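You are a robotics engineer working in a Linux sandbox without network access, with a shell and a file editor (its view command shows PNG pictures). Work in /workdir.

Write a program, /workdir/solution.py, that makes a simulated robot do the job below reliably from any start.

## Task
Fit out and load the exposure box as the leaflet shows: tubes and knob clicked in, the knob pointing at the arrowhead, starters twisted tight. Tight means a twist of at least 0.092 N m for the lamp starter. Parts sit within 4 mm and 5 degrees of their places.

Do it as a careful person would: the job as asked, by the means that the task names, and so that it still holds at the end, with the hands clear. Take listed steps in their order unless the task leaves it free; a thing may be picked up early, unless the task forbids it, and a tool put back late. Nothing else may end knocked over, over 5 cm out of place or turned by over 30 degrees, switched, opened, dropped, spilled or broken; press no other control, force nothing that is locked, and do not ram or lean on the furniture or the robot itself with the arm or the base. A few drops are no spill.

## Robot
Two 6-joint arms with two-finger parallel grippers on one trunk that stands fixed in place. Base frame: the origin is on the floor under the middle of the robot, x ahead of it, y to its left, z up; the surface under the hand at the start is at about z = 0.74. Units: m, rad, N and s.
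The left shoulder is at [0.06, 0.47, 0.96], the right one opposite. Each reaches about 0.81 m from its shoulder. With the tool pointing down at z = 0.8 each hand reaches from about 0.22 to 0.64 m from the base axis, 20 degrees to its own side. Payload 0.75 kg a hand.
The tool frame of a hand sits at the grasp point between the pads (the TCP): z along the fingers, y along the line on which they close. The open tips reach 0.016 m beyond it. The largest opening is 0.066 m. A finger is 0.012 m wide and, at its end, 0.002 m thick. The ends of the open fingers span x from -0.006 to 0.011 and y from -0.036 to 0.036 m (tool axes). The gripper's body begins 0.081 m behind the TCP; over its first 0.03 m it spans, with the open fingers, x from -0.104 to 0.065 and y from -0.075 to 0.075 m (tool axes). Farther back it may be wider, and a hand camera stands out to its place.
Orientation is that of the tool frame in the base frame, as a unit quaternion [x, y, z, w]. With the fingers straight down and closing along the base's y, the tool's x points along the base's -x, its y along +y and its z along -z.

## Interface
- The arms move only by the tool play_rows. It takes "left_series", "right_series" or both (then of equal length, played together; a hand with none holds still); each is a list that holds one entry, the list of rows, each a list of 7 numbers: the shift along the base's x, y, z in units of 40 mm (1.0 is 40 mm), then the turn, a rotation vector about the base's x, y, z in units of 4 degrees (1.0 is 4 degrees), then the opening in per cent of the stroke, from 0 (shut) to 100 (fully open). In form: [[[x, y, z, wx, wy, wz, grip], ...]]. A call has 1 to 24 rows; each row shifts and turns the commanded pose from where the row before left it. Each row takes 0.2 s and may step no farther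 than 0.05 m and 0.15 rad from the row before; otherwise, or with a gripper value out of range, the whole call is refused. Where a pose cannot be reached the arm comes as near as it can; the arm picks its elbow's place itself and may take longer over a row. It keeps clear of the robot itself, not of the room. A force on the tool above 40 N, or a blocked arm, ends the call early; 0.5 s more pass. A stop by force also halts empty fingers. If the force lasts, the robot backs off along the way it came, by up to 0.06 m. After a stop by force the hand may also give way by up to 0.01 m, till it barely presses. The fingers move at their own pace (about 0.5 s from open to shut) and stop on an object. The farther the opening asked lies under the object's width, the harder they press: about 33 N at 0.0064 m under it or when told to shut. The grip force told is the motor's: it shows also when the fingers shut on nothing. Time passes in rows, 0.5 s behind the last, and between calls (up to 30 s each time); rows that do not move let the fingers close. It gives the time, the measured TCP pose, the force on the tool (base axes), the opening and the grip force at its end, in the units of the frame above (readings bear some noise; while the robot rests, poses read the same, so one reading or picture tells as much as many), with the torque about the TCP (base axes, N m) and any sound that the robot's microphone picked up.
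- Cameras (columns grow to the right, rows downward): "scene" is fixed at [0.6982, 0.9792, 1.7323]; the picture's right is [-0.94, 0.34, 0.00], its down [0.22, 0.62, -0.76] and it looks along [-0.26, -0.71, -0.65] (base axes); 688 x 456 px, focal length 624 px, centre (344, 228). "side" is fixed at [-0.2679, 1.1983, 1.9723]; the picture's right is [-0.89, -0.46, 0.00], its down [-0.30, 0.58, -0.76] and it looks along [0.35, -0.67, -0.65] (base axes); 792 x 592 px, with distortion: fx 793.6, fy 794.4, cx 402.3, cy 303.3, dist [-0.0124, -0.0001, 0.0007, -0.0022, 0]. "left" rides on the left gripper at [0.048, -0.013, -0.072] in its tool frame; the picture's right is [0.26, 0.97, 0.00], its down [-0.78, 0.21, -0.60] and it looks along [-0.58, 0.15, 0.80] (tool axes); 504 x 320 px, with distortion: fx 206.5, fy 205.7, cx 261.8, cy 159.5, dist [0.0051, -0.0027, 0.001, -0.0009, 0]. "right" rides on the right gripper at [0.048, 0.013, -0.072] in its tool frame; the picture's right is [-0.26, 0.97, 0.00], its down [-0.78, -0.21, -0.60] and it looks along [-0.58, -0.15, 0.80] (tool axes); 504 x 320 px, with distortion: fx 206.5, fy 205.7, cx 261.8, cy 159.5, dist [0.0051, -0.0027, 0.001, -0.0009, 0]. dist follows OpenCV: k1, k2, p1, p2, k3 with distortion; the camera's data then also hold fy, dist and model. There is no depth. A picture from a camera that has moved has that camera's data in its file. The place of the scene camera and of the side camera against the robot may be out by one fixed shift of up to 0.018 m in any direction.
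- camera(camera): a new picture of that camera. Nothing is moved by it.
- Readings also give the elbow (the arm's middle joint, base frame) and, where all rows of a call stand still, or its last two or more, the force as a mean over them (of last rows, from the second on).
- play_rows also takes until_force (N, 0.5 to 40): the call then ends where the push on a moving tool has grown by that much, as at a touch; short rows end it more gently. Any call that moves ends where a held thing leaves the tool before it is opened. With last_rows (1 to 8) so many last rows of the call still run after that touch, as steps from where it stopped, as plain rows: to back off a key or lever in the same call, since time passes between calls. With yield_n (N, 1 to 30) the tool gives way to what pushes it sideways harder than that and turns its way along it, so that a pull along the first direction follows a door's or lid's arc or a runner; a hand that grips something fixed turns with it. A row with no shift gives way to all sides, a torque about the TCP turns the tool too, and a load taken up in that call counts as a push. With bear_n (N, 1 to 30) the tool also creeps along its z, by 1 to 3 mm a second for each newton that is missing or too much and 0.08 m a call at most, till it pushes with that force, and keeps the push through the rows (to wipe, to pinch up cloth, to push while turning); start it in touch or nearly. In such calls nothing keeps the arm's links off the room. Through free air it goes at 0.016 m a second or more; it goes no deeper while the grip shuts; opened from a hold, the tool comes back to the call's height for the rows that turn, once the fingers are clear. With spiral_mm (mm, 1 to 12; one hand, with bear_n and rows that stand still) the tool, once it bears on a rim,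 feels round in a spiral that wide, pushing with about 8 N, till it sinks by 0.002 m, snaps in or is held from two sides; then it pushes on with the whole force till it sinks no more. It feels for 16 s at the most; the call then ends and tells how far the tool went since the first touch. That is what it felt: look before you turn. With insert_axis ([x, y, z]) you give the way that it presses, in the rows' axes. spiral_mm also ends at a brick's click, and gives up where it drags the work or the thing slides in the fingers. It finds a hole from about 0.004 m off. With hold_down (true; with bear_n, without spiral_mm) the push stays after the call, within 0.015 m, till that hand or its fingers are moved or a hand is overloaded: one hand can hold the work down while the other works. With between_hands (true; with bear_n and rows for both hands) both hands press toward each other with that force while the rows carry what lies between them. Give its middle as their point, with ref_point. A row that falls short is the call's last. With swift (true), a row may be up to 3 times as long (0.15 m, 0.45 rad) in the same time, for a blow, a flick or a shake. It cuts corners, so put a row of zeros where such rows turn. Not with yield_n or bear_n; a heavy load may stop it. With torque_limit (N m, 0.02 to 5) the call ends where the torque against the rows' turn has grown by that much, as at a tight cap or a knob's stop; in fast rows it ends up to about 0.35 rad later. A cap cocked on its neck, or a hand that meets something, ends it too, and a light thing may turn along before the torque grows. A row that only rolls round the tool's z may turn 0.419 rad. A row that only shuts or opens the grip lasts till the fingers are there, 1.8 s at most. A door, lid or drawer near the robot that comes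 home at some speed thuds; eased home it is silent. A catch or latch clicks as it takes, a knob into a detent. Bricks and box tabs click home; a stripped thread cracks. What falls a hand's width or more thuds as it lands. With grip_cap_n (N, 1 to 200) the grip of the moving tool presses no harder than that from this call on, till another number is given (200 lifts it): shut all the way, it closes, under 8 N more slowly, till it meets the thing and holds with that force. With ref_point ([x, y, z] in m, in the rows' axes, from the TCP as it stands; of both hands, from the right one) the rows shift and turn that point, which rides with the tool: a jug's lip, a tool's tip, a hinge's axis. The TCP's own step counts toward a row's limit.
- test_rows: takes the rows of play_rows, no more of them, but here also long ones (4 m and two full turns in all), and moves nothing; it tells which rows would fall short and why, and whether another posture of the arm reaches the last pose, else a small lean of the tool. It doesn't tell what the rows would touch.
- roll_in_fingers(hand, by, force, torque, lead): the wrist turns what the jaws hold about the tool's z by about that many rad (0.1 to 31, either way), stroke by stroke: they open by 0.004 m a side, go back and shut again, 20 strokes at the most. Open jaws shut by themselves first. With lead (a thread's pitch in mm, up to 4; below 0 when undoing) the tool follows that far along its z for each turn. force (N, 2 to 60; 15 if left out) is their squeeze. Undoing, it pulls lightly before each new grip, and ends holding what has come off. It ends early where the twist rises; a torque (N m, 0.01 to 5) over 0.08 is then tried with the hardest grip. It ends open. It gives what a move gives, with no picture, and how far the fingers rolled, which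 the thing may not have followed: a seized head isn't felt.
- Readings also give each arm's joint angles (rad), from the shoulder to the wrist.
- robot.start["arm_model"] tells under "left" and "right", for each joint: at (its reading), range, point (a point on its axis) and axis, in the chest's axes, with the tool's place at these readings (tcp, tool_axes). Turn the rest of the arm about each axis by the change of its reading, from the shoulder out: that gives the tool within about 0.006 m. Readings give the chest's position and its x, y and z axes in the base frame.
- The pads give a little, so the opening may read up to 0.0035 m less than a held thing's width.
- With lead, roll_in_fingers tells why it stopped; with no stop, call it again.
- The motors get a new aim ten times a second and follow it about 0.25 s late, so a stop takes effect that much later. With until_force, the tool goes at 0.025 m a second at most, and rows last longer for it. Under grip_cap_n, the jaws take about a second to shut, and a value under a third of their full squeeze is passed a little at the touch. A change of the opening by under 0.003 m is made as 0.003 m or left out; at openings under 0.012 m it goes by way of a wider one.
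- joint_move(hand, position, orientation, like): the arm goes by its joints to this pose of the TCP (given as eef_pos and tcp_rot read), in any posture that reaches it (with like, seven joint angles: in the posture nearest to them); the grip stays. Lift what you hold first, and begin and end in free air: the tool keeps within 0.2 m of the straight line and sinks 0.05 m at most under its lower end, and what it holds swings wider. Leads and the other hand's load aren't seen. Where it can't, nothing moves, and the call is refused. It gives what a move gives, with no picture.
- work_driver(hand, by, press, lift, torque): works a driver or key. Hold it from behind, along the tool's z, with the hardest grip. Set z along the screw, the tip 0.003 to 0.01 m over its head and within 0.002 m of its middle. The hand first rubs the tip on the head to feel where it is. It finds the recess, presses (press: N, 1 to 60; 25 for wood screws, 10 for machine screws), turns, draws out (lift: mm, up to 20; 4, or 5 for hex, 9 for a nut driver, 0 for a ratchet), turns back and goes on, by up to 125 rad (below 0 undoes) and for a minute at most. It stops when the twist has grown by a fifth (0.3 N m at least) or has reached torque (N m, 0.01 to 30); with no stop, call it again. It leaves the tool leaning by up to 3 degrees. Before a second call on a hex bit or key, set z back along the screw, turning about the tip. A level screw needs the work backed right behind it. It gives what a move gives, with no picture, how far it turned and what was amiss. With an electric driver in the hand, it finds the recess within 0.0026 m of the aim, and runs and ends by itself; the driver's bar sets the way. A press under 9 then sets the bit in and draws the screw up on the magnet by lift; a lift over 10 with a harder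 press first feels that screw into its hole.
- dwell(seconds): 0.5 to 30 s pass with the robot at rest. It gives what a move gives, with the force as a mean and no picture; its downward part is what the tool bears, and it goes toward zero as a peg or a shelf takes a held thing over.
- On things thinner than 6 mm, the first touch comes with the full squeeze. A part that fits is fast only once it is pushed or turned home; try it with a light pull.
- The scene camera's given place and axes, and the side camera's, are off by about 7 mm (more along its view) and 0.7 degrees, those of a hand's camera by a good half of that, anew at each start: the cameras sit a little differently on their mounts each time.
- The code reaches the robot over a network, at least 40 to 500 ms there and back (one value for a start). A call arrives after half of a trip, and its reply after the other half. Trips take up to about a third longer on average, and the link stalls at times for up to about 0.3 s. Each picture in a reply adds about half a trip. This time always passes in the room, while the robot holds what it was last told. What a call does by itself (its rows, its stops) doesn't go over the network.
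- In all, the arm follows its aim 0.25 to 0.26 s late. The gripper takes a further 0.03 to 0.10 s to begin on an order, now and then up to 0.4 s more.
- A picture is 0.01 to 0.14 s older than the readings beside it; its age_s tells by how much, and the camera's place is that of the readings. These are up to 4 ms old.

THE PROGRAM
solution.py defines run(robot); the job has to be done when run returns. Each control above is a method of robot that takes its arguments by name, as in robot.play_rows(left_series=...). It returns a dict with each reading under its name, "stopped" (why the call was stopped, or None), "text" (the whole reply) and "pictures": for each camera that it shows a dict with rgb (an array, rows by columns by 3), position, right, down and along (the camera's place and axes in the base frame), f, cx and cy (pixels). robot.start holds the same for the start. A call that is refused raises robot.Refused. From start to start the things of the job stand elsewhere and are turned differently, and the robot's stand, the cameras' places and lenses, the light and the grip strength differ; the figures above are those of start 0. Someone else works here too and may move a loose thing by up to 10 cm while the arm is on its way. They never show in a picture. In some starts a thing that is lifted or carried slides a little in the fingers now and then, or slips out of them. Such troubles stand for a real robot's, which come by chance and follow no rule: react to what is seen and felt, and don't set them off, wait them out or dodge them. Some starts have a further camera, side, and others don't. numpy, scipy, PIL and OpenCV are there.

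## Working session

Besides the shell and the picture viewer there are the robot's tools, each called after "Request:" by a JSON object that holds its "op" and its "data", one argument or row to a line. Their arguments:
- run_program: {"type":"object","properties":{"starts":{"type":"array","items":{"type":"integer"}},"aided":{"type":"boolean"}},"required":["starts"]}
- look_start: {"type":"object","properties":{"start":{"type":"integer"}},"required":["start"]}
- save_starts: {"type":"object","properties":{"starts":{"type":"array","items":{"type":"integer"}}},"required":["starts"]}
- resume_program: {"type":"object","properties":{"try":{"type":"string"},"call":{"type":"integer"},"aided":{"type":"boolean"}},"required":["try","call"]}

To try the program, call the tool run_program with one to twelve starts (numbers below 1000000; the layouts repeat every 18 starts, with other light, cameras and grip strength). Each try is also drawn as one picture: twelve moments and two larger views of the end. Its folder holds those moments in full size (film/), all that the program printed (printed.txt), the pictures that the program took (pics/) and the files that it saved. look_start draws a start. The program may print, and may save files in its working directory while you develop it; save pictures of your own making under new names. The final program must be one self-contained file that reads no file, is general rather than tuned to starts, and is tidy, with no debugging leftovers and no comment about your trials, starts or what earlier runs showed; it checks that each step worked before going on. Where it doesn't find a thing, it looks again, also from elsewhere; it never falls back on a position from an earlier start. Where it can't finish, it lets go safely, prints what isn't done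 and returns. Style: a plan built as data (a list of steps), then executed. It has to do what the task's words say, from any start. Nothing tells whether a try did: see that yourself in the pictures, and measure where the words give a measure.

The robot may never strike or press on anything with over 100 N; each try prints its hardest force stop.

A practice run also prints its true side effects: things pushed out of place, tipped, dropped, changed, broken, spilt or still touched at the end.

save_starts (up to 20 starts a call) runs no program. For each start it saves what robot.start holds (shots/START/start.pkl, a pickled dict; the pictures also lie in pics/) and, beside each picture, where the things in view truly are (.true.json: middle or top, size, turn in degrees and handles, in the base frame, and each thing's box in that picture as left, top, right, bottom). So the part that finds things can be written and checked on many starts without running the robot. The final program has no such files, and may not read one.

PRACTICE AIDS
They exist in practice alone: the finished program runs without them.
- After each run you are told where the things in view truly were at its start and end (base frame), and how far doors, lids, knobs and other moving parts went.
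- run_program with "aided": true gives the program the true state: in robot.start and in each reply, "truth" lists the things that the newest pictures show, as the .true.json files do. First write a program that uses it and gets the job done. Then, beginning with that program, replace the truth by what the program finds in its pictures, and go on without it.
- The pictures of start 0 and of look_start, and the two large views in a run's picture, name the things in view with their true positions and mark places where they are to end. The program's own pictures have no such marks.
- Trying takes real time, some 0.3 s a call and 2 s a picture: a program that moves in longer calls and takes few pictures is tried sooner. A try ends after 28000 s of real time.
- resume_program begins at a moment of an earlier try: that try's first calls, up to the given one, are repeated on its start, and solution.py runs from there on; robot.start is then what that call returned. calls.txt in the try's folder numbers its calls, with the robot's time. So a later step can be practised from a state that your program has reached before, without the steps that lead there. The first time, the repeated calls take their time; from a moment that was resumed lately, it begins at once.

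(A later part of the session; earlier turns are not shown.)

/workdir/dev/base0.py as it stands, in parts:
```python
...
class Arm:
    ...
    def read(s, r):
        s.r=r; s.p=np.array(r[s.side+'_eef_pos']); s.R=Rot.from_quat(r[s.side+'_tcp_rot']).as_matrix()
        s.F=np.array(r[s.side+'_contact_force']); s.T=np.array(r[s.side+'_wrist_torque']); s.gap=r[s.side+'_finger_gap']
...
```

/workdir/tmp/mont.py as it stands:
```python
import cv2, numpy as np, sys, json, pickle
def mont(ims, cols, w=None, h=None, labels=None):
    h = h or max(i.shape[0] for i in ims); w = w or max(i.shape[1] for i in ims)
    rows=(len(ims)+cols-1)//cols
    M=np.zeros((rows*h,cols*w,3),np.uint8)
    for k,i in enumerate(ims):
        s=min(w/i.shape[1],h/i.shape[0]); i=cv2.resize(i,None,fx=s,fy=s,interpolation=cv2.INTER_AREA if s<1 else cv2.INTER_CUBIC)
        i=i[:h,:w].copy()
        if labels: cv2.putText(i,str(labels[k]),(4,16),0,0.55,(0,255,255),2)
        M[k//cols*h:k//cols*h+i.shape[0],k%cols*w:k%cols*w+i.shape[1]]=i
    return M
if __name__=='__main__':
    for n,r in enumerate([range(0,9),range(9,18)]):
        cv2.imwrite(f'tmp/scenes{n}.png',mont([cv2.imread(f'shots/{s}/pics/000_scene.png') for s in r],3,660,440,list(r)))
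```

View /workdir/tmp/a.png

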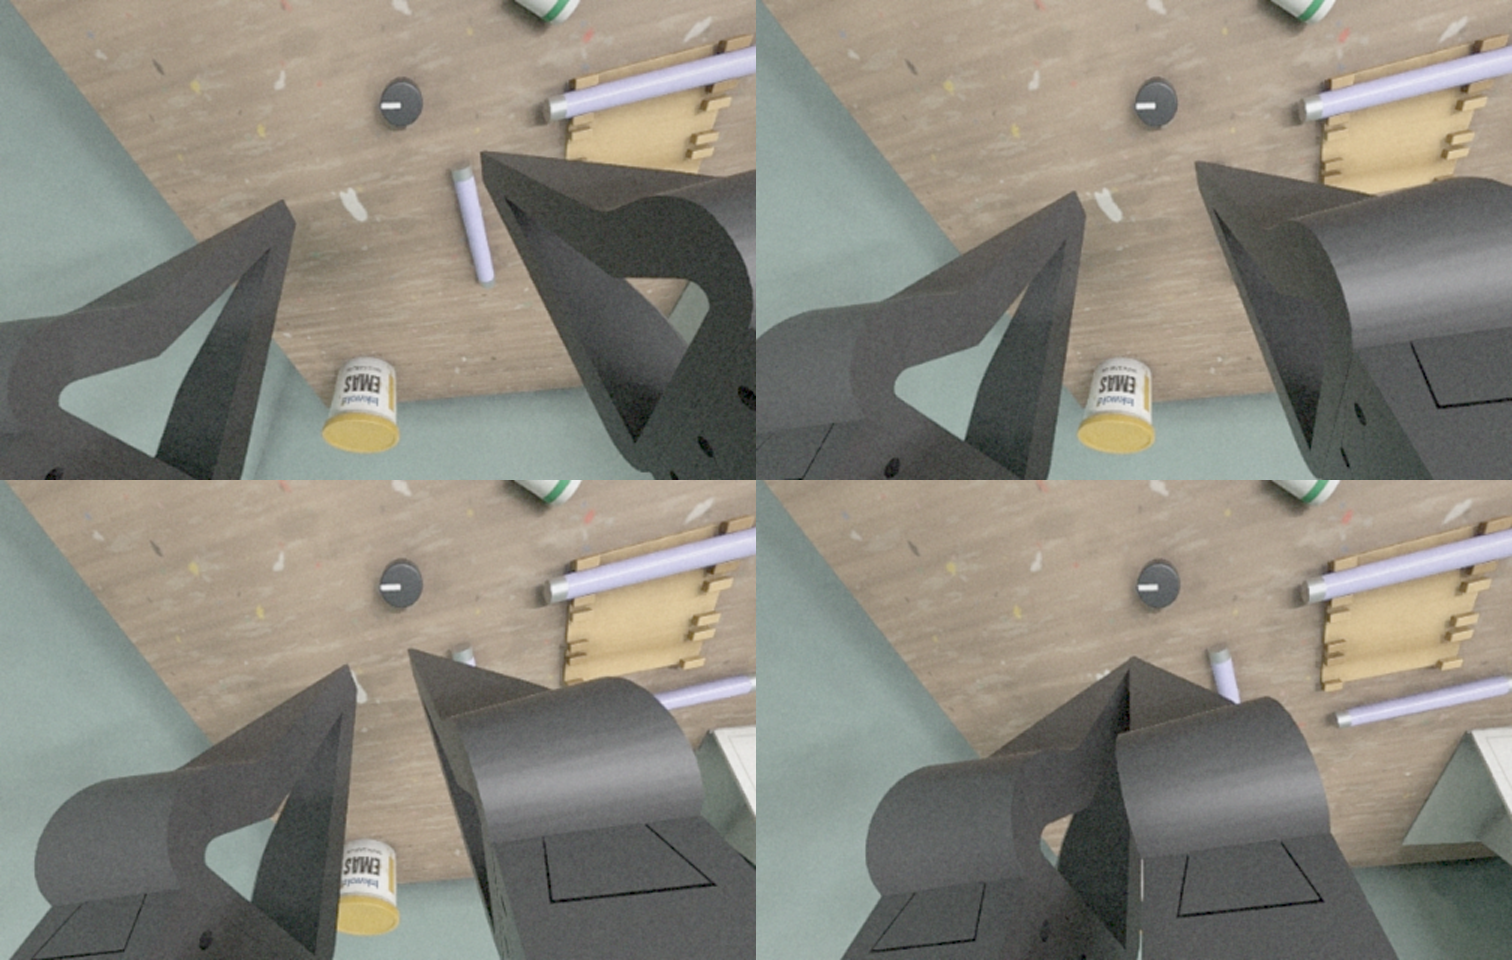

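```bash
mkdir -p /workdir/src && cd /workdir/src && cat > 10_geometry.py <<'E'
"""Fits out and loads the exposure box.

Lengths are in mm and angles in rad. Poses are 4x4 matrices in the room frame, which has the axes of the
robot's base and its origin at the height of the table top.
"""
from dataclasses import dataclass, field
from functools import cached_property
from itertools import product

import cv2
import numpy as np
from scipy.optimize import least_squares
from scipy.spatial.transform import Rotation

# ---------------------------------------------------------------------------------------------------------------
# Geometry and kinematics
# ---------------------------------------------------------------------------------------------------------------

DEG = np.pi / 180
X, Y, Z = range(3)
UP = np.array([0.0, 0.0, 1.0])
TABLE_HEIGHT = 740.0

UPPER_ARM, FOREARM, WRIST_TO_TCP, ELBOW_SET = 305.94, 300.0, 199.7, np.arctan2(60, 300)
JOINT_LOW = np.array([-2.9, -1.7, 0.40, -2.9, 0.2, -2.95])
JOINT_HIGH = np.array([2.9, 1.2, 2.95, 2.9, 2.1, 2.95])


def shift(x=0.0, y=0.0, z=0.0):
    """Translation; like turn, it gives a stack of poses for array arguments."""
    offset = np.stack(np.broadcast_arrays(x, y, z), -1)
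    pose = np.tile(np.eye(4), offset.shape[:-1] + (1, 1))
    pose[..., :3, 3] = offset
    return pose


def turn(axis, angle):
    angle = np.asarray(angle, float)
    i, j = (axis + 1) % 3, (axis + 2) % 3
    pose = np.tile(np.eye(4), angle.shape + (1, 1))
    pose[..., i, i] = pose[..., j, j] = np.cos(angle)
    pose[..., j, i], pose[..., i, j] = np.sin(angle), -np.sin(angle)
    return pose


def inverse(pose):
    return np.linalg.inv(pose)


def place(pose):
    return pose[..., :3, 3]


def transform(pose, points):
    return np.asarray(points, float) @ np.swapaxes(pose[..., :3, :3], -1, -2) + place(pose)[..., None, :]


def from_vector(vector):
    """Pose from a shift and a rotation vector."""
    pose = shift(*vector[:3])
    pose[:3, :3] = Rotation.from_rotvec(vector[3:]).as_matrix()
    return pose


def to_vector(pose):
    return np.concatenate([place(pose), Rotation.from_matrix(pose[..., :3, :3]).as_rotvec()], -1)


def difference(goal, pose):
    """Shift and rotation vector, in the room's axes, that take pose to goal."""
    vector = to_vector(goal @ inverse(pose))
    vector[..., :3] = place(goal) - place(pose)
    return vector


def displaced(pose, vector):
    """The reverse of difference."""
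    return shift(*place(pose)) @ from_vector(vector) @ shift(*-place(pose)) @ pose


def norm(vector):
    return np.linalg.norm(vector, axis=-1)


def unit(vector):
    return vector / np.maximum(norm(vector), 1e-9)[..., None]


def angle_between(a, b):
    return np.arccos(np.clip((unit(a) * unit(b)).sum(-1), -1, 1))


def circle(count):
    return np.arange(count) * 2 * np.pi / count


def combine(first, second):
    """Every product of a pose of the first stack with one of the second."""
    return (first.reshape(-1, 1, 4, 4) @ second.reshape(1, -1, 4, 4)).reshape(-1, 4, 4)


def forward(joints):
    """Pose of the tool in the shoulder's frame."""
    q = np.moveaxis(joints, -1, 0)
    return (turn(Z, q[0]) @ turn(Y, q[1] + ELBOW_SET) @ shift(z=UPPER_ARM) @ turn(Y, q[2] - ELBOW_SET)
            @ shift(z=FOREARM) @ turn(Z, q[3]) @ turn(Y, q[4]) @ turn(Z, q[5]) @ shift(z=WRIST_TO_TCP))


def backward(pose):
    """Joints for a tool pose in the shoulder's frame; beyond reach they come out with the elbow straight."""
    wrist = place(pose) - WRIST_TO_TCP * pose[..., :3, Z]
    span = np.minimum(norm(wrist), UPPER_ARM + FOREARM)
    yaw = np.arctan2(wrist[..., Y], wrist[..., X])
    pitch = np.arctan2(norm(wrist[..., :2]), wrist[..., Z])
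    skew = UPPER_ARM ** 2 - FOREARM ** 2
    upper = pitch - np.arccos(np.clip((span ** 2 + skew) / (2 * UPPER_ARM * span), -1, 1)) - ELBOW_SET
    fore = pitch + np.arccos(np.clip((span ** 2 - skew) / (2 * FOREARM * span), -1, 1))
    rest = turn(Y, -fore) @ turn(Z, -yaw) @ pose
    return np.stack([yaw, upper, fore - upper, np.arctan2(rest[..., Y, Z], rest[..., X, Z]),
                     np.arccos(np.clip(rest[..., Z, Z], -1, 1)), np.arctan2(rest[..., Z, Y], -rest[..., Z, X])], -1)


def joint_margin(joints):
    return np.minimum(joints - JOINT_LOW, JOINT_HIGH - joints).min(-1)


def jacobian(joints):
    return difference(forward(joints + 1e-6 * np.eye(6)), forward(joints)).T / 1e-6


DOWN = turn(Y, np.pi)
E
cat > 20_shapes.py <<'E'
# ---------------------------------------------------------------------------------------------------------------
# Models of the things
# ---------------------------------------------------------------------------------------------------------------


class Shape:
    """Coloured blocks (xs, ys, zs, colour) and rods along z (x, y, radius, zs, colour)."""

    def __init__(self, blocks=(), rods=(), step=3.0):
        spans = np.sort(np.array([block[:3] for block in blocks], float).reshape(-1, 3, 2))
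        self.low, self.high = spans[..., 0], spans[..., 1]
        self.rods = np.array([(x, y, r, *zs) for x, y, r, zs, _ in rods], float).reshape(-1, 5)
        self.colours = np.array([solid[-1] for solid in (*blocks, *rods)] + ['none'])
        self.step = step
        points, tangents = [], []
        for span, axis, i, j in product(spans, range(3), (0, 1), (0, 1)):
            run = self.spread(*span[axis])
            edge = np.tile(np.roll([0, span[(axis + 1) % 3, i], span[(axis + 2) % 3, j]], axis), (len(run), 1))
            edge[:, axis] = run
            points.append(edge)
            tangents.append(np.tile(np.eye(3)[axis], (len(run), 1)))
        for x, y, radius, bottom, top in self.rods:
            angles = circle(int(9 * radius / step) + 4)
            for z in (bottom, top) if top - bottom > 1 else (top,):
                points.append(np.c_[x + radius * np.cos(angles), y + radius * np.sin(angles), z + 0 * angles])
                tangents.append(np.c_[-np.sin(angles), np.cos(angles), 0 * angles])
        self.points, self.tangents = np.vstack(points), np.vstack(tangents)
        self.corners = np.array(list(product(*zip(self.points.min(0), self.points.max(0)))))
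        self.middle = self.corners.mean(0)
        self.radius = norm(self.points - self.middle).max()

    def spread(self, low, high):
        count = int((high - low) / self.step + 0.5)
        return low + (np.arange(count) + 0.5) * (high - low) / max(count, 1)

    def edges(self, eye):
        """Points and tangents along all edges, with the rods' outlines as seen from the eye."""
        points, tangents = [self.points], [self.tangents]
        for (x, y, radius, bottom, top), side in product(self.rods, (-1, 1)):
            away = eye[:2] - (x, y)
            angle = np.arctan2(away[Y], away[X]) + side * np.arccos(radius / max(radius, norm(away)))
            run = np.outer(self.spread(bottom, top), UP)
            points.append(run + (x + radius * np.cos(angle), y + radius * np.sin(angle), 0))
            tangents.append(0 * run + UP)
        return np.vstack(points), np.vstack(tangents)

    def cast(self, eye, rays):
        """Depth, colour and face of the first surface on each ray."""
        rays = np.where(np.abs(rays) < 1e-9, 1e-9, rays)
        a, b = (self.low - eye) / rays[:, None], (self.high - eye) / rays[:, None]
        entries = np.minimum(a, b)
        enter, leave, faces = [entries.max(2)], [np.maximum(a, b).min(2)], [entries.argmax(2)]
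        away, square = eye[:2] - self.rods[:, :2], (rays[:, :2] ** 2).sum(1)[:, None]
        closest = -(rays[:, :2] @ away.T) / square
        chord = np.sqrt(np.maximum(closest ** 2 - ((away ** 2).sum(1) - self.rods[:, 2] ** 2) / square, 0))
        a, b = (self.rods[:, 3] - eye[Z]) / rays[:, 2:], (self.rods[:, 4] - eye[Z]) / rays[:, 2:]
        enter = np.hstack(enter + [np.maximum(closest - chord, np.minimum(a, b))])
        leave = np.hstack(leave + [np.minimum(closest + chord, np.maximum(a, b))])
        faces = np.hstack(faces + [np.where(np.minimum(a, b) > closest - chord, Z, 3)])
        depths = np.where((enter < leave) & (enter > 0), enter, 1e6)
        rows, first = np.arange(len(rays)), depths.argmin(1)
        missed = depths[rows, first] == 1e6
        return depths[rows, first], self.colours[np.where(missed, -1, first)], np.where(missed, -1, faces[rows, first])

    def distance(self, points):
        """Signed distance of the points from the surface."""
        points = points[:, None]
        blocks = np.maximum(self.low - points, points - self.high)
        rods = np.stack([norm(points[..., :2] - self.rods[:, :2]) - self.rods[:, 2],
                         np.maximum(self.rods[:, 3] - points[..., Z], points[..., Z] - self.rods[:, 4])], -1)
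        return np.hstack([norm(np.maximum(out, 0)) + np.minimum(out.max(2), 0) for out in (blocks, rods)]).min(1)


def mirrored(xs, ys, zs, colour, axis, about=0.0):
    spans = [xs, ys, zs]
    spans[axis] = [2 * about - value for value in spans[axis]]
    return [(xs, ys, zs, colour), (*spans, colour)]


def frame_bars(half_x, half_y, bar, zs, colour):
    return (mirrored((half_x - bar, half_x), (-half_y, half_y), zs, colour, X)
            + mirrored((bar - half_x, half_x - bar), (half_y - bar, half_y), zs, colour, Y))


WELL_Y, LEDGE_Z, PANEL_Z = 49.0, 48.0, 36.7
CLIP_XS, SOCKET_XS, SOCKET_Y, SHAFT = (-40.0, 0.0, 40.0), (-35.0, 10.0, 55.0), -93.0, (-58.0, -134.0)
PIN_X = 42.7


def box_shape():
    """The origin is under the middle of the box; the panel is at its -y end and the arrowhead points along x."""
    half = [((-68, 68), (143, 159), (0, LEDGE_Z), 'teal'), ((-84, 84), (154, 159), (LEDGE_Z, 54), 'teal')]
    half += mirrored((79, 84), (89, 154), (LEDGE_Z, 54), 'teal', X)
    for x in CLIP_XS:
        half += [((x - 10.3, x + 10.3), (117.7, 126.4), (11, 33), 'white'),
                 ((x - 9, x + 9), (107, 117), (11, 14), 'white')]
        half += mirrored((x + 8.5, x + 10.3), (107, 117), (11, 24.6), 'white', X, x)
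    blocks = [((-84, 84), (-159, -61), (0, PANEL_Z), 'teal'), ((-68, 68), (-45, 143), (0, 11), 'steel')]
    blocks += mirrored((68, 84), (-61, 159), (0, LEDGE_Z), 'teal', X)
    blocks += [block for solid in half for block in mirrored(*solid, Y, WELL_Y)]
    rods = [(*SHAFT, 3, (PANEL_Z, PANEL_Z + 12), 'steel')]
    for x in SOCKET_XS:
        rods += [(x, SOCKET_Y, 14.5, (PANEL_Z, PANEL_Z + 0.5), 'white'),
                 (x, SOCKET_Y, 10.8, (PANEL_Z, PANEL_Z + 0.51), 'teal')]
    return Shape(blocks, rods, step=4.0)


SHAPES = {
    'box': box_shape(),
    'leaflet': Shape([((-1, 0), (-210, 210), (0, 328), 'paper')], step=12.0),
    'rest': Shape([((-50, 50), (-51.5, 51.5), (0, 4), 'wood')]),
    'tube': Shape(rods=[(0, 0, 8, (-68, -58), 'steel'), (0, 0, 8, (-58, 58), 'lilac'), (0, 0, 8, (58, 68), 'steel')],
                  step=2.0),
    'starter': Shape(rods=[(0, 0, 10.5, (-18, 6.4), 'white'), (0, 0, 10.5, (6.4, 12), 'green'),
                           (0, 0, 10.5, (12, 18), 'white')], step=1.5),
    'knob': Shape([((0, 14.5), (-1.7, 1.7), (16, 16.5), 'white')], [(0, 0, 15, (0, 16), 'dark')], step=1.5),
    'glass': Shape(frame_bars(78, 104, 11.5, (0, 18), 'steel'), [(11.5, 0, 11, (4.8, 5), 'dark')]),
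    'screen': Shape(frame_bars(63.5, 89.5, 18, (0, 28), 'wood') + [((-45.5, 45.5), (-71.5, 71.5), (0, 3), 'pink')]),
    'pad': Shape([((-43, 43), (-69, 69), (0, 12), 'dark'), ((-43, 43), (-69, 69), (12, 24), 'wood'),
                  ((-23.5, 23.5), (-6.8, 6.8), (24, 50), 'brown')],
                 [(0, y, 3.5, (24, 49), 'steel') for y in (-PIN_X, PIN_X)]),
    'weight': Shape(rods=[(0, 0, 22, (0, 20), 'red'), (0, 0, 4.5, (19.6, 20.01), 'hole')], step=2.0),
}


@dataclass(eq=False)
class Thing:
    kind: str
    pose: np.ndarray
    fitted: bool = False

    @property
    def shape(self):
        return SHAPES[self.kind]

    @property
    def middle(self):
        return transform(self.pose, [self.shape.middle])[0]


# Outline of the +y finger in the tool frame, with y counted from its pad.
FINGER_TIP = np.array([[8.3, 0.4, 17.2], [-1.5, 0.0, 15.4]])
FINGER_WAIST = np.array([[15.6, 17.6, -20.0], [-14.3, 3.5, -20.0]])
FINGER_ROOT = np.array([[23.0, 35.0, -57.0], [23.0, 6.0, -57.0], [-26.0, 6.5, -55.0], [-26.0, 35.0, -55.0]])
KNUCKLE = np.array([[26 + 7.5 * np.cos(a), y, -55 + 7.5 * np.sin(a)] for a in circle(12) for y in (6, 25)]
                   + [[x, y, -64] for x in (-30, 32) for y in (0, 27)])


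def on_finger(points, gap, side):
    return (points + (0, gap / 2, 0)) * (1, side, 1)
E
cat > 30_vision.py <<'E'
# ---------------------------------------------------------------------------------------------------------------
# Vision
# ---------------------------------------------------------------------------------------------------------------

# Mean and spread of log(red / green), log(blue / green) and log(green).
HUES = {
    'teal': ((-0.42, 0.17, 4.3), (0.2, 0.09, 0.8)),
    'table': ((0.18, -0.22, 4.7), (0.08, 0.1, 0.6)),
    'white': ((-0.02, -0.02, 5.3), (0.07, 0.07, 0.45)),
    'grey': ((-0.16, -0.04, 4.8), (0.08, 0.07, 0.45)),
    'dark': ((-0.03, -0.06, 3.7), (0.12, 0.1, 0.5)),
    'wood': ((0.25, -0.65, 4.8), (0.1, 0.22, 0.7)),
    'brown': ((0.55, -0.45, 4.5), (0.15, 0.17, 0.8)),
    'red': ((1.1, -0.08, 4.2), (0.3, 0.12, 0.8)),
    'pink': ((0.75, 0.42, 4.5), (0.2, 0.13, 0.8)),
    'lilac': ((0.04, 0.23, 5.1), (0.06, 0.09, 0.6)),
    'green': ((-0.7, -0.42, 4.8), (0.3, 0.2, 0.7)),
}
BLENDS = {'steel': ('white', 'grey'), 'paper': ('white', 'grey'), 'hole': ('red', 'dark', 'steel')}


def sample(image, pixels):
    grid = np.asarray(pixels, np.float32)
    if grid.ndim == 2:
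        return sample(image, grid[:, None])[:, 0]
    return cv2.remap(image, grid[..., 0], grid[..., 1], cv2.INTER_LINEAR, borderMode=cv2.BORDER_CONSTANT)


class View:
    """An undistorted picture, the pose of its camera and a mask of what the hand leaves free."""

    def __init__(self, picture, pose):
        self.pose = pose
        self.focal = np.array([picture['f'], picture.get('fy', picture['f'])])
        self.centre = np.array([picture['cx'], picture['cy']])
        self.size = np.array(picture['rgb'].shape[1::-1])
        matrix = np.array([[self.focal[0], 0, self.centre[0]], [0, self.focal[1], self.centre[1]], [0, 0, 1]])
        maps = cv2.initUndistortRectifyMap(matrix, np.array(picture.get('dist', np.zeros(5)), float), None, matrix,
                                           tuple(self.size), cv2.CV_32FC1)
        self.rgb = cv2.remap(picture['rgb'].astype(np.float32), *maps, cv2.INTER_CUBIC, None, cv2.BORDER_REPLICATE)
        self.smooth = cv2.GaussianBlur(self.rgb, (0, 0), 0.6) / 210
        self.free = np.zeros(self.rgb.shape[:2], np.float32)
        self.free[2:-2, 2:-2] = 1
        self.blends = {}

    @cached_property
    def hues(self):
        red, green, blue = cv2.split(np.log(np.maximum(cv2.GaussianBlur(self.rgb, (0, 0), 0.8), 0) + 4))
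        features = red - green, blue - green, green
        odds = {name: np.exp(-0.5 * sum(((f - m) / s) ** 2 for f, m, s in zip(features, *hue)))
                for name, hue in HUES.items()}
        total = sum(odds.values()) + 0.005
        return {name: value / total for name, value in odds.items()}

    def colour(self, name):
        """For each pixel, the chance that it has this colour."""
        if name in BLENDS and name not in self.blends:
            self.blends[name] = sum(self.colour(part) for part in BLENDS[name])
        return self.blends[name] if name in BLENDS else self.hues[name]

    def pixels(self, local):
        return local[..., :2] / np.maximum(local[..., 2:], 1.0) * self.focal + self.centre

    def project(self, points):
        return self.pixels(transform(inverse(self.pose), points))

    def rays(self, pixels):
        return np.c_[(pixels - self.centre) / self.focal, np.ones(len(pixels))]

    def on_level(self, pixels, height):
        """Where the pixels' rays meet a level plane."""
        rays = self.rays(pixels) @ self.pose[:3, :3].T
        return place(self.pose) + rays * ((height - self.pose[Z, 3]) / np.minimum(rays[:, 2:], -1e-3))

    def cover(self, local, margin=3):
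        """Masks the convex hull of points in the camera's frame."""
        hull = cv2.convexHull(np.clip(self.pixels(local), -4000, 4000).astype(np.int32))
        cv2.fillConvexPoly(self.free, hull, 0)
        cv2.polylines(self.free, [hull], True, 0, 2 * margin)

    def hidden(self, local, others):
        """Which of these points in the camera's frame lie behind one of the other things."""
        hidden = np.zeros(len(local), bool)
        for other in others:
            to_other = inverse(other.pose) @ self.pose
            middle, towards = transform(inverse(to_other), [other.shape.middle])[0], unit(local)
            near = np.flatnonzero(norm(np.cross(towards, middle)) < other.shape.radius)
            if len(near):
                depths = other.shape.cast(place(to_other), towards[near] @ to_other[:3, :3].T)[0]
                hidden[near] |= depths < norm(local[near]) - 2
        return hidden


def visible_edges(view, shape, pose, others):
    """The shape's edge points that show in the picture, their normals there and the colours on both sides."""
    to_camera = inverse(view.pose) @ pose
    eye = place(inverse(to_camera))
    points, tangents = shape.edges(eye)
    local = transform(to_camera, points)
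    keep = (local[:, Z] > 15) & (sample(view.free, view.pixels(local)) > 0.9)
    keep[keep] = ~view.hidden(local[keep], others)
    points, local, pixels = points[keep], local[keep], view.pixels(local[keep])
    normals = unit(view.pixels(local + 0.1 * tangents[keep] @ to_camera[:3, :3].T) - pixels) @ [[0, 1], [-1, 0]]
    (depth_a, colour_a, face_a), (depth_b, colour_b, face_b) = (
        shape.cast(eye, view.rays(pixels + side * normals) @ to_camera[:3, :3]) for side in (-0.15, 0.15))
    keep = ((np.abs(np.minimum(depth_a, depth_b) - local[:, Z]) < 2.5)
            & ((colour_a != colour_b) | (face_a != face_b) | (np.abs(depth_a - depth_b) > 3)))
    return points[keep], pixels[keep], normals[keep], colour_a[keep], colour_b[keep]


def nearest_edges(view, pixels, normals, before, after, reach):
    """Seeks along each normal for a step between the two colours; gives its pixel and a weight."""
    steps = np.arange(-reach - 2, reach + 2.1, 0.5)
    lines = pixels[:, None] + steps[:, None] * normals[:, None]
    profile = sum(sample(view.smooth, lines + side * normals[:, None, ::-1] * (1, -1)) for side in (-1, 0, 1)) / 3
    slope, steps = norm(profile[:, 5:-3] - profile[:, 3:-5]), steps[4:-4]
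    free = sample(view.free, lines)
    trust = free[:, :-8] * free[:, 8:]
    for name in {*before, *after} - {'none'}:
        chance = sample(view.colour(name), lines)
        ahead, behind = chance[:, :-8], chance[:, 8:]
        for own, other, here, there in (before, after, ahead, behind), (after, before, behind, ahead):
            trust[own == name] *= 0.1 + here[own == name]
            outline = (own == name) & (other == 'none')
            trust[outline] *= 1.1 - there[outline]
    peak = (slope >= np.roll(slope, 1, 1)) & (slope >= np.roll(slope, -1, 1))
    peak[:, [0, -1]] = False
    merit = peak * np.minimum(slope, 0.1) ** 0.7 * trust * np.exp(-(steps / reach) ** 2)
    rows, best = np.arange(len(pixels)), np.clip(merit.argmax(1), 1, len(steps) - 2)
    left, top, right = (slope[rows, best + k] for k in (-1, 0, 1))
    offset = steps[best] + np.clip(0.25 * (left - right) / np.minimum(left - 2 * top + right, -1e-6), -0.5, 0.5)
    weight = np.minimum(top / 0.04, 1) * np.minimum(trust[rows, best], 1) * peak[rows, best]
    return pixels + offset[:, None] * normals, weight * ((before != after) | (reach < 5))


def adjust(view, points, goals, normals, weights, pose, prior, reach):
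    """Moves a pose so that its points fall on the edges. The prior is (pose, frame, spread in that frame)."""
    expected, frame, spread = prior
    to_frame, stiffness = inverse(frame), np.diag(1 / np.asarray(spread, float) ** 2)
    for stage in range(5):
        local = transform(inverse(view.pose) @ pose, points)
        misses = ((goals - view.pixels(local)) * normals).sum(1)
        pull = normals * view.focal / local[:, 2:]
        pull = np.c_[pull, -(pull * local[:, :2]).sum(1) / local[:, Z]] @ (to_frame @ view.pose)[:3, :3].T
        slopes = np.c_[pull, np.cross(transform(to_frame @ pose, points), pull)]
        scale = max(0.6, reach / (3 + stage))
        weighted = slopes.T * weights / (1 + (misses / scale) ** 2) ** 2 / (2 * scale) ** 2
        drift = to_vector(to_frame @ pose @ inverse(expected) @ frame)
        step = np.linalg.solve(weighted @ slopes + stiffness, weighted @ misses - stiffness @ drift)
        pose = frame @ from_vector(step) @ to_frame @ pose
    return pose, np.abs(misses)


def fit(view, shape, pose, spread, frame=None, others=(), reaches=(8, 5, 3, 2.5)):
    """Fits the shape's edges to the picture; gives the pose and the share of its visible edges that were met."""
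    prior = pose, shift(*transform(pose, [shape.middle])[0]) if frame is None else frame, spread
    for reach in reaches:
        points, pixels, normals, before, after = visible_edges(view, shape, pose, others)
        if len(points) < 15:
            return prior[0], 0.0
        goals, weights = nearest_edges(view, pixels, normals, before, after, reach)
        pose, misses = adjust(view, points, goals, normals, weights, pose, prior, reach)
    return pose, (weights * (misses < 1)).mean()


def agreement(view, shape, pose, offsets=np.zeros((1, 3)), others=(), grid=24):
    """How well the picture has the shape's colours (-1 to 1, 0 where unseen), for each offset of the pose.

    Also gives the share of the shape that is in sight.
    """
    to_camera = inverse(view.pose) @ pose
    local = transform(to_camera, shape.points[::3])
    outline = np.clip(view.pixels(local), -0.5 * view.size, 1.5 * view.size)
    low, high = outline.min(0), outline.max(0)
    border = 0.12 * (high - low) + 2
    pixels = np.stack(np.meshgrid(*np.linspace(low - border, high + border, grid).T), -1).reshape(-1, 2)
    rays = view.rays(pixels)
    depths, colours, _ = shape.cast(place(inverse(to_camera)), rays @ to_camera[:3, :3])
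    hit = colours != 'none'
    if hit.sum() < 8:
        return np.zeros(len(offsets)), 0.0
    fringe = cv2.dilate(hit.reshape(grid, grid).astype(np.uint8), np.ones((3, 3))).ravel() > hit
    points = rays * np.where(hit, depths, np.median(depths[hit]))[:, None]
    used = hit | fringe
    points, colours = points[used], colours[used]
    moved = view.pixels(points + (offsets @ view.pose[:3, :3])[:, None])
    seen = sample(view.free, moved) * ~view.hidden(points, others)
    names, counts = np.unique(colours[colours != 'none'], return_counts=True)
    outside, total = colours == 'none', 0
    stray = np.zeros(seen[:, outside].shape)
    for name, count in zip(names, counts):
        chance = sample(view.colour(name), moved)
        total = total + ((2 * chance - 1) * seen)[:, colours == name].mean(1) * count ** 0.5
        stray = np.maximum(stray, chance[:, outside] * (count > 0.25 * counts.max()))
    around = ((1 - 2 * stray) * seen[:, outside]).sum(1) / max(outside.sum(), 1)
    return 0.7 * total / (counts ** 0.5).sum() + 0.3 * around, seen[len(offsets) // 2, ~outside].mean()


def best_match(view, shape, poses, reach, count=7, others=()):
    """Slides each pose over its level within the reach; gives the best agreement and its pose."""
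    offsets = np.array([(x, y, 0) for x, y in product(np.linspace(-reach, reach, count), repeat=2)])
    scores = np.array([agreement(view, shape, pose, offsets, others)[0] for pose in poses])
    which, where = np.unravel_index(scores.argmax(), scores.shape)
    return scores.max(), shift(*offsets[where]) @ poses[which]


def blobs(view, colour, height, areas, mask=1):
    """Middles of the patches of a colour whose area on that level lies in a range."""
    patches = cv2.morphologyEx((view.colour(colour) * view.free * mask > 0.5).astype(np.uint8), cv2.MORPH_CLOSE,
                               np.ones((3, 3)))
    count, labels, stats, _ = cv2.connectedComponentsWithStats(patches)
    found = []
    for label in np.flatnonzero(stats[1:, cv2.CC_STAT_AREA] >= 8) + 1:
        pixels = np.argwhere(labels == label)[:, ::-1].astype(float)
        points = view.on_level(pixels, height)
        depths = (points - place(view.pose)) @ view.pose[:3, Z]
        area = depths ** 3 / view.focal.prod() / abs(view.pose[Z, 3] - height)
        if areas[0] < area.sum() < areas[1] and depths.min() < 700:
            found.append(area @ points / area.sum())
    return found


def fit_fingers(view, gap, prior):
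    """Fits the fingers' edges; gives the tool's pose in the frame that the view's pose is in."""
    lines = [(FINGER_TIP[0], FINGER_WAIST[0], np.linspace(0.06, 0.8, 14), -1),
             (FINGER_TIP[1], FINGER_WAIST[1], np.linspace(0.08, 0.95, 14), 1),
             (FINGER_TIP[0], FINGER_TIP[1], np.linspace(0.3, 0.7, 3), 1)]
    points, ahead = (np.vstack([on_finger(start + np.outer(run + lead * sense * side, end - start), gap, side)
                                for side in (-1, 1) for start, end, run, sense in lines]) for lead in (0, 0.01))
    pose, grey = prior[0], view.smooth.mean(2)
    for reach in (20, 12, 6, 3, 2):
        pixels = view.project(transform(pose, points))
        normals = unit(view.project(transform(pose, ahead)) - pixels) @ [[0, 1], [-1, 0]]
        steps = np.arange(-reach - 1, reach + 1.1, 0.25)
        profile = np.log(sample(grey, pixels[:, None] + steps[:, None] * normals[:, None]) + 0.1)
        slope = (profile[:, 4:] - profile[:, :-4]) * (profile[:, :-4] < np.log(0.55))
        best = slope.argmax(1)
        weights = np.clip(slope.max(1) / 0.1, 0, 1) * (best > 0) * (best < slope.shape[1] - 1)
        goals = pixels + steps[2:-2][best, None] * normals
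        pose, misses = adjust(view, points, goals, normals, 4 * weights, pose, prior, reach)
    return pose, (weights * (misses < 0.8)).mean()
E
cat > ../dev/lib.py <<'E'
"""loads the sources as one namespace, for offline work"""
import glob as _g, pickle, json, os, time, sys
sys.path.insert(0,'/workdir/tmp')
for _f in sorted(_g.glob('/workdir/src/[1-8]*.py')): exec(compile(open(_f).read(),_f,'exec'))
from mont import mont
np.set_printoptions(precision=2,suppress=True,linewidth=200)
def load(run): return pickle.load(open(f'/workdir/runs/{run}/log.pkl','rb'))
_maps={}
def picture(run,log,i,cam):
    if run not in _maps:
        m={}
        for c in('left','right','scene','side'):
            files=sorted(_g.glob(f'/workdir/runs/{run}/pics/*_{c}.png'),key=lambda f:int(os.path.basename(f).split('_')[0]))
            idx=[k for k,e in enumerate(log) if c in (e[2].get('pictures') or {})]
            m.update({(k,c):f for k,f in zip(idx[::-1],files[::-1])})
        _maps[run]=m
    return dict(log[i][2]['pictures'][cam],rgb=cv2.imread(_maps[run][i,cam])[:,:,::-1].copy())
def draw(v,items=(),k=2,mask=False,gamma=0.75):
    im=255*(np.clip(v.rgb[:,:,::-1],0,255)/255)**gamma
    if mask: im[...,2]+=60*(1-v.free)
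    im=cv2.resize(np.clip(im,0,255).astype(np.uint8),None,fx=k,fy=k,interpolation=cv2.INTER_CUBIC)
    for kind,M in items:
        for p in (visible_edges(v,SHAPES[kind],M,())[1]+0.5)*k-0.5: cv2.circle(im,(int(p[0]*16),int(p[1]*16)),12,(0,0,255),-1,cv2.LINE_AA,4)
    return im
def show(ims,cols,w,h,labels=None): cv2.imwrite('/workdir/tmp/a.png',mont(ims,cols,w,h,labels) if labels else mont(ims,cols,w,h))
def told(p):
    M=shift(*(np.array(p['position'])*1000-[0,0,740])); M[:3,:3]=Rotation.from_matrix(np.array([p['right'],p['down'],p['along']]).T).as_matrix(); return M
def tcp(r,s):
    M=shift(*(np.array(r[s+'_eef_pos'])*1000-[0,0,740])); M[:3,:3]=Rotation.from_quat(r[s+'_tcp_rot']).as_matrix(); return M
E
cat > ../tmp/t2.py <<'E'
import sys; sys.path.insert(0,'/workdir/dev')
from lib import *
ims=[]
for run in ['006_start0','006_start8','006_start11','006_start13']:
    log=load(run)
    for side in('right','left'):
        out=[]
        for i,(n,kw,r,tag) in enumerate(log):
            if tag and kw['camera']==side and (tag[0]=='fingers' or i%11==0):
                p=picture(run,log,i,side); m=inverse(tcp(log[i-1][2],side))@told(p); gap=log[i-1][2][side+'_finger_gap']*1000
                v=View(p,m); t=time.time()
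                P,sc=fit_fingers(v,gap,(np.eye(4),m,[4,4,4,.01,.01,.01]))
                m2=inverse(P)@m
                out.append(f'{gap:.0f}:{place(m2).round(1)} {sc:.2f}')
                if run=='006_start8' and tag[0]=='fingers' and (side=='right' or gap<30):
                    for s in(-1,1):
                        for pts in (np.vstack([FINGER_TIP,FINGER_WAIST,FINGER_ROOT]),KNUCKLE): v.cover(transform(inverse(m2),on_finger(pts,gap,s)))
                    ims.append(draw(v,mask=True,gamma=.55))
        print(run,side,*out)
print(time.time()-t)
show(ims,3,600,380)
E
python ../tmp/t2.py
```

```text
006_start0 right 66:[ 48.2  15.9 -73.7] 0.98 40:[ 48.4  15.7 -73.6] 0.97 20:[ 47.7  15.6 -73.7] 0.89 0:[ 48.3  15.9 -72.3] 0.47 66:[ 48.3  15.6 -74.1] 0.89 66:[ 48.2  15.8 -74. ] 0.91
006_start0 left 66:[ 42.2 -13.5 -69.3] 0.90 40:[ 41.7 -13.4 -69.1] 0.98 20:[ 41.5 -13.4 -68.5] 0.90 0:[ 46.9 -10.6 -74. ] 0.26 66:[ 41.9 -13.  -69.8] 0.74 66:[ 41.9 -12.9 -69.8] 0.95
006_start8 right 66:[ 49.4  15.5 -76.7] 1.00 40:[ 49.1  16.  -76.1] 1.00 20:[ 48.   15.4 -73.8] 0.97 0:[ 48.   15.7 -72.1] 0.50 66:[ 49.3  15.8 -76.5] 0.94 66:[ 49.5  16.1 -76.2] 0.95
006_start8 left 66:[ 43.1 -13.  -67.9] 1.00 40:[ 42.8 -13.  -67.1] 0.98 20:[ 42.8 -12.9 -66.7] 0.88 0:[ 46.2 -13.9 -73. ] 0.48 66:[ 43.  -12.7 -68. ] 0.84 66:[ 43.  -13.1 -68.1] 0.88
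006_start11 right 66:[ 53.1  17.2 -70.9] 1.00 40:[ 52.9  17.1 -71.3] 1.00 20:[ 52.8  16.9 -70.7] 0.98 0:[ 53.3  17.  -69.3] 0.47 66:[ 53.   17.3 -70.9] 0.96 66:[ 53.   17.4 -70.7] 0.98
006_start11 left 66:[ 51.  -13.7 -72.1] 0.94 40:[ 51.1 -13.7 -71.7] 1.00 20:[ 50.6 -13.4 -71.4] 0.85 0:[ 51.4 -13.3 -70.6] 0.47 66:[ 51.1 -13.3 -71.9] 0.82 66:[ 51.3 -14.  -71.9] 0.83
006_start13 right 66:[ 47.6  12.5 -68.9] 0.98 40:[ 47.5  12.6 -69.1] 1.00 20:[ 47.6  12.7 -69.2] 0.92 0:[ 49.7  13.2 -71.8] 0.46 66:[ 47.8  12.2 -68.7] 0.97 66:[ 47.6  12.1 -68.8] 0.94
006_start13 left 66:[ 44.1 -10.2 -70.7] 0.96 40:[ 44.2 -10.4 -70.8] 0.98 20:[ 44.8 -10.2 -71.5] 0.88 0:[ 46.1 -10.5 -74.2] 0.51 66:[ 44.4  -9.8 -71. ] 0.81 66:[ 44.1 -10.1 -71. ] 0.85
0.008508443832397461
```

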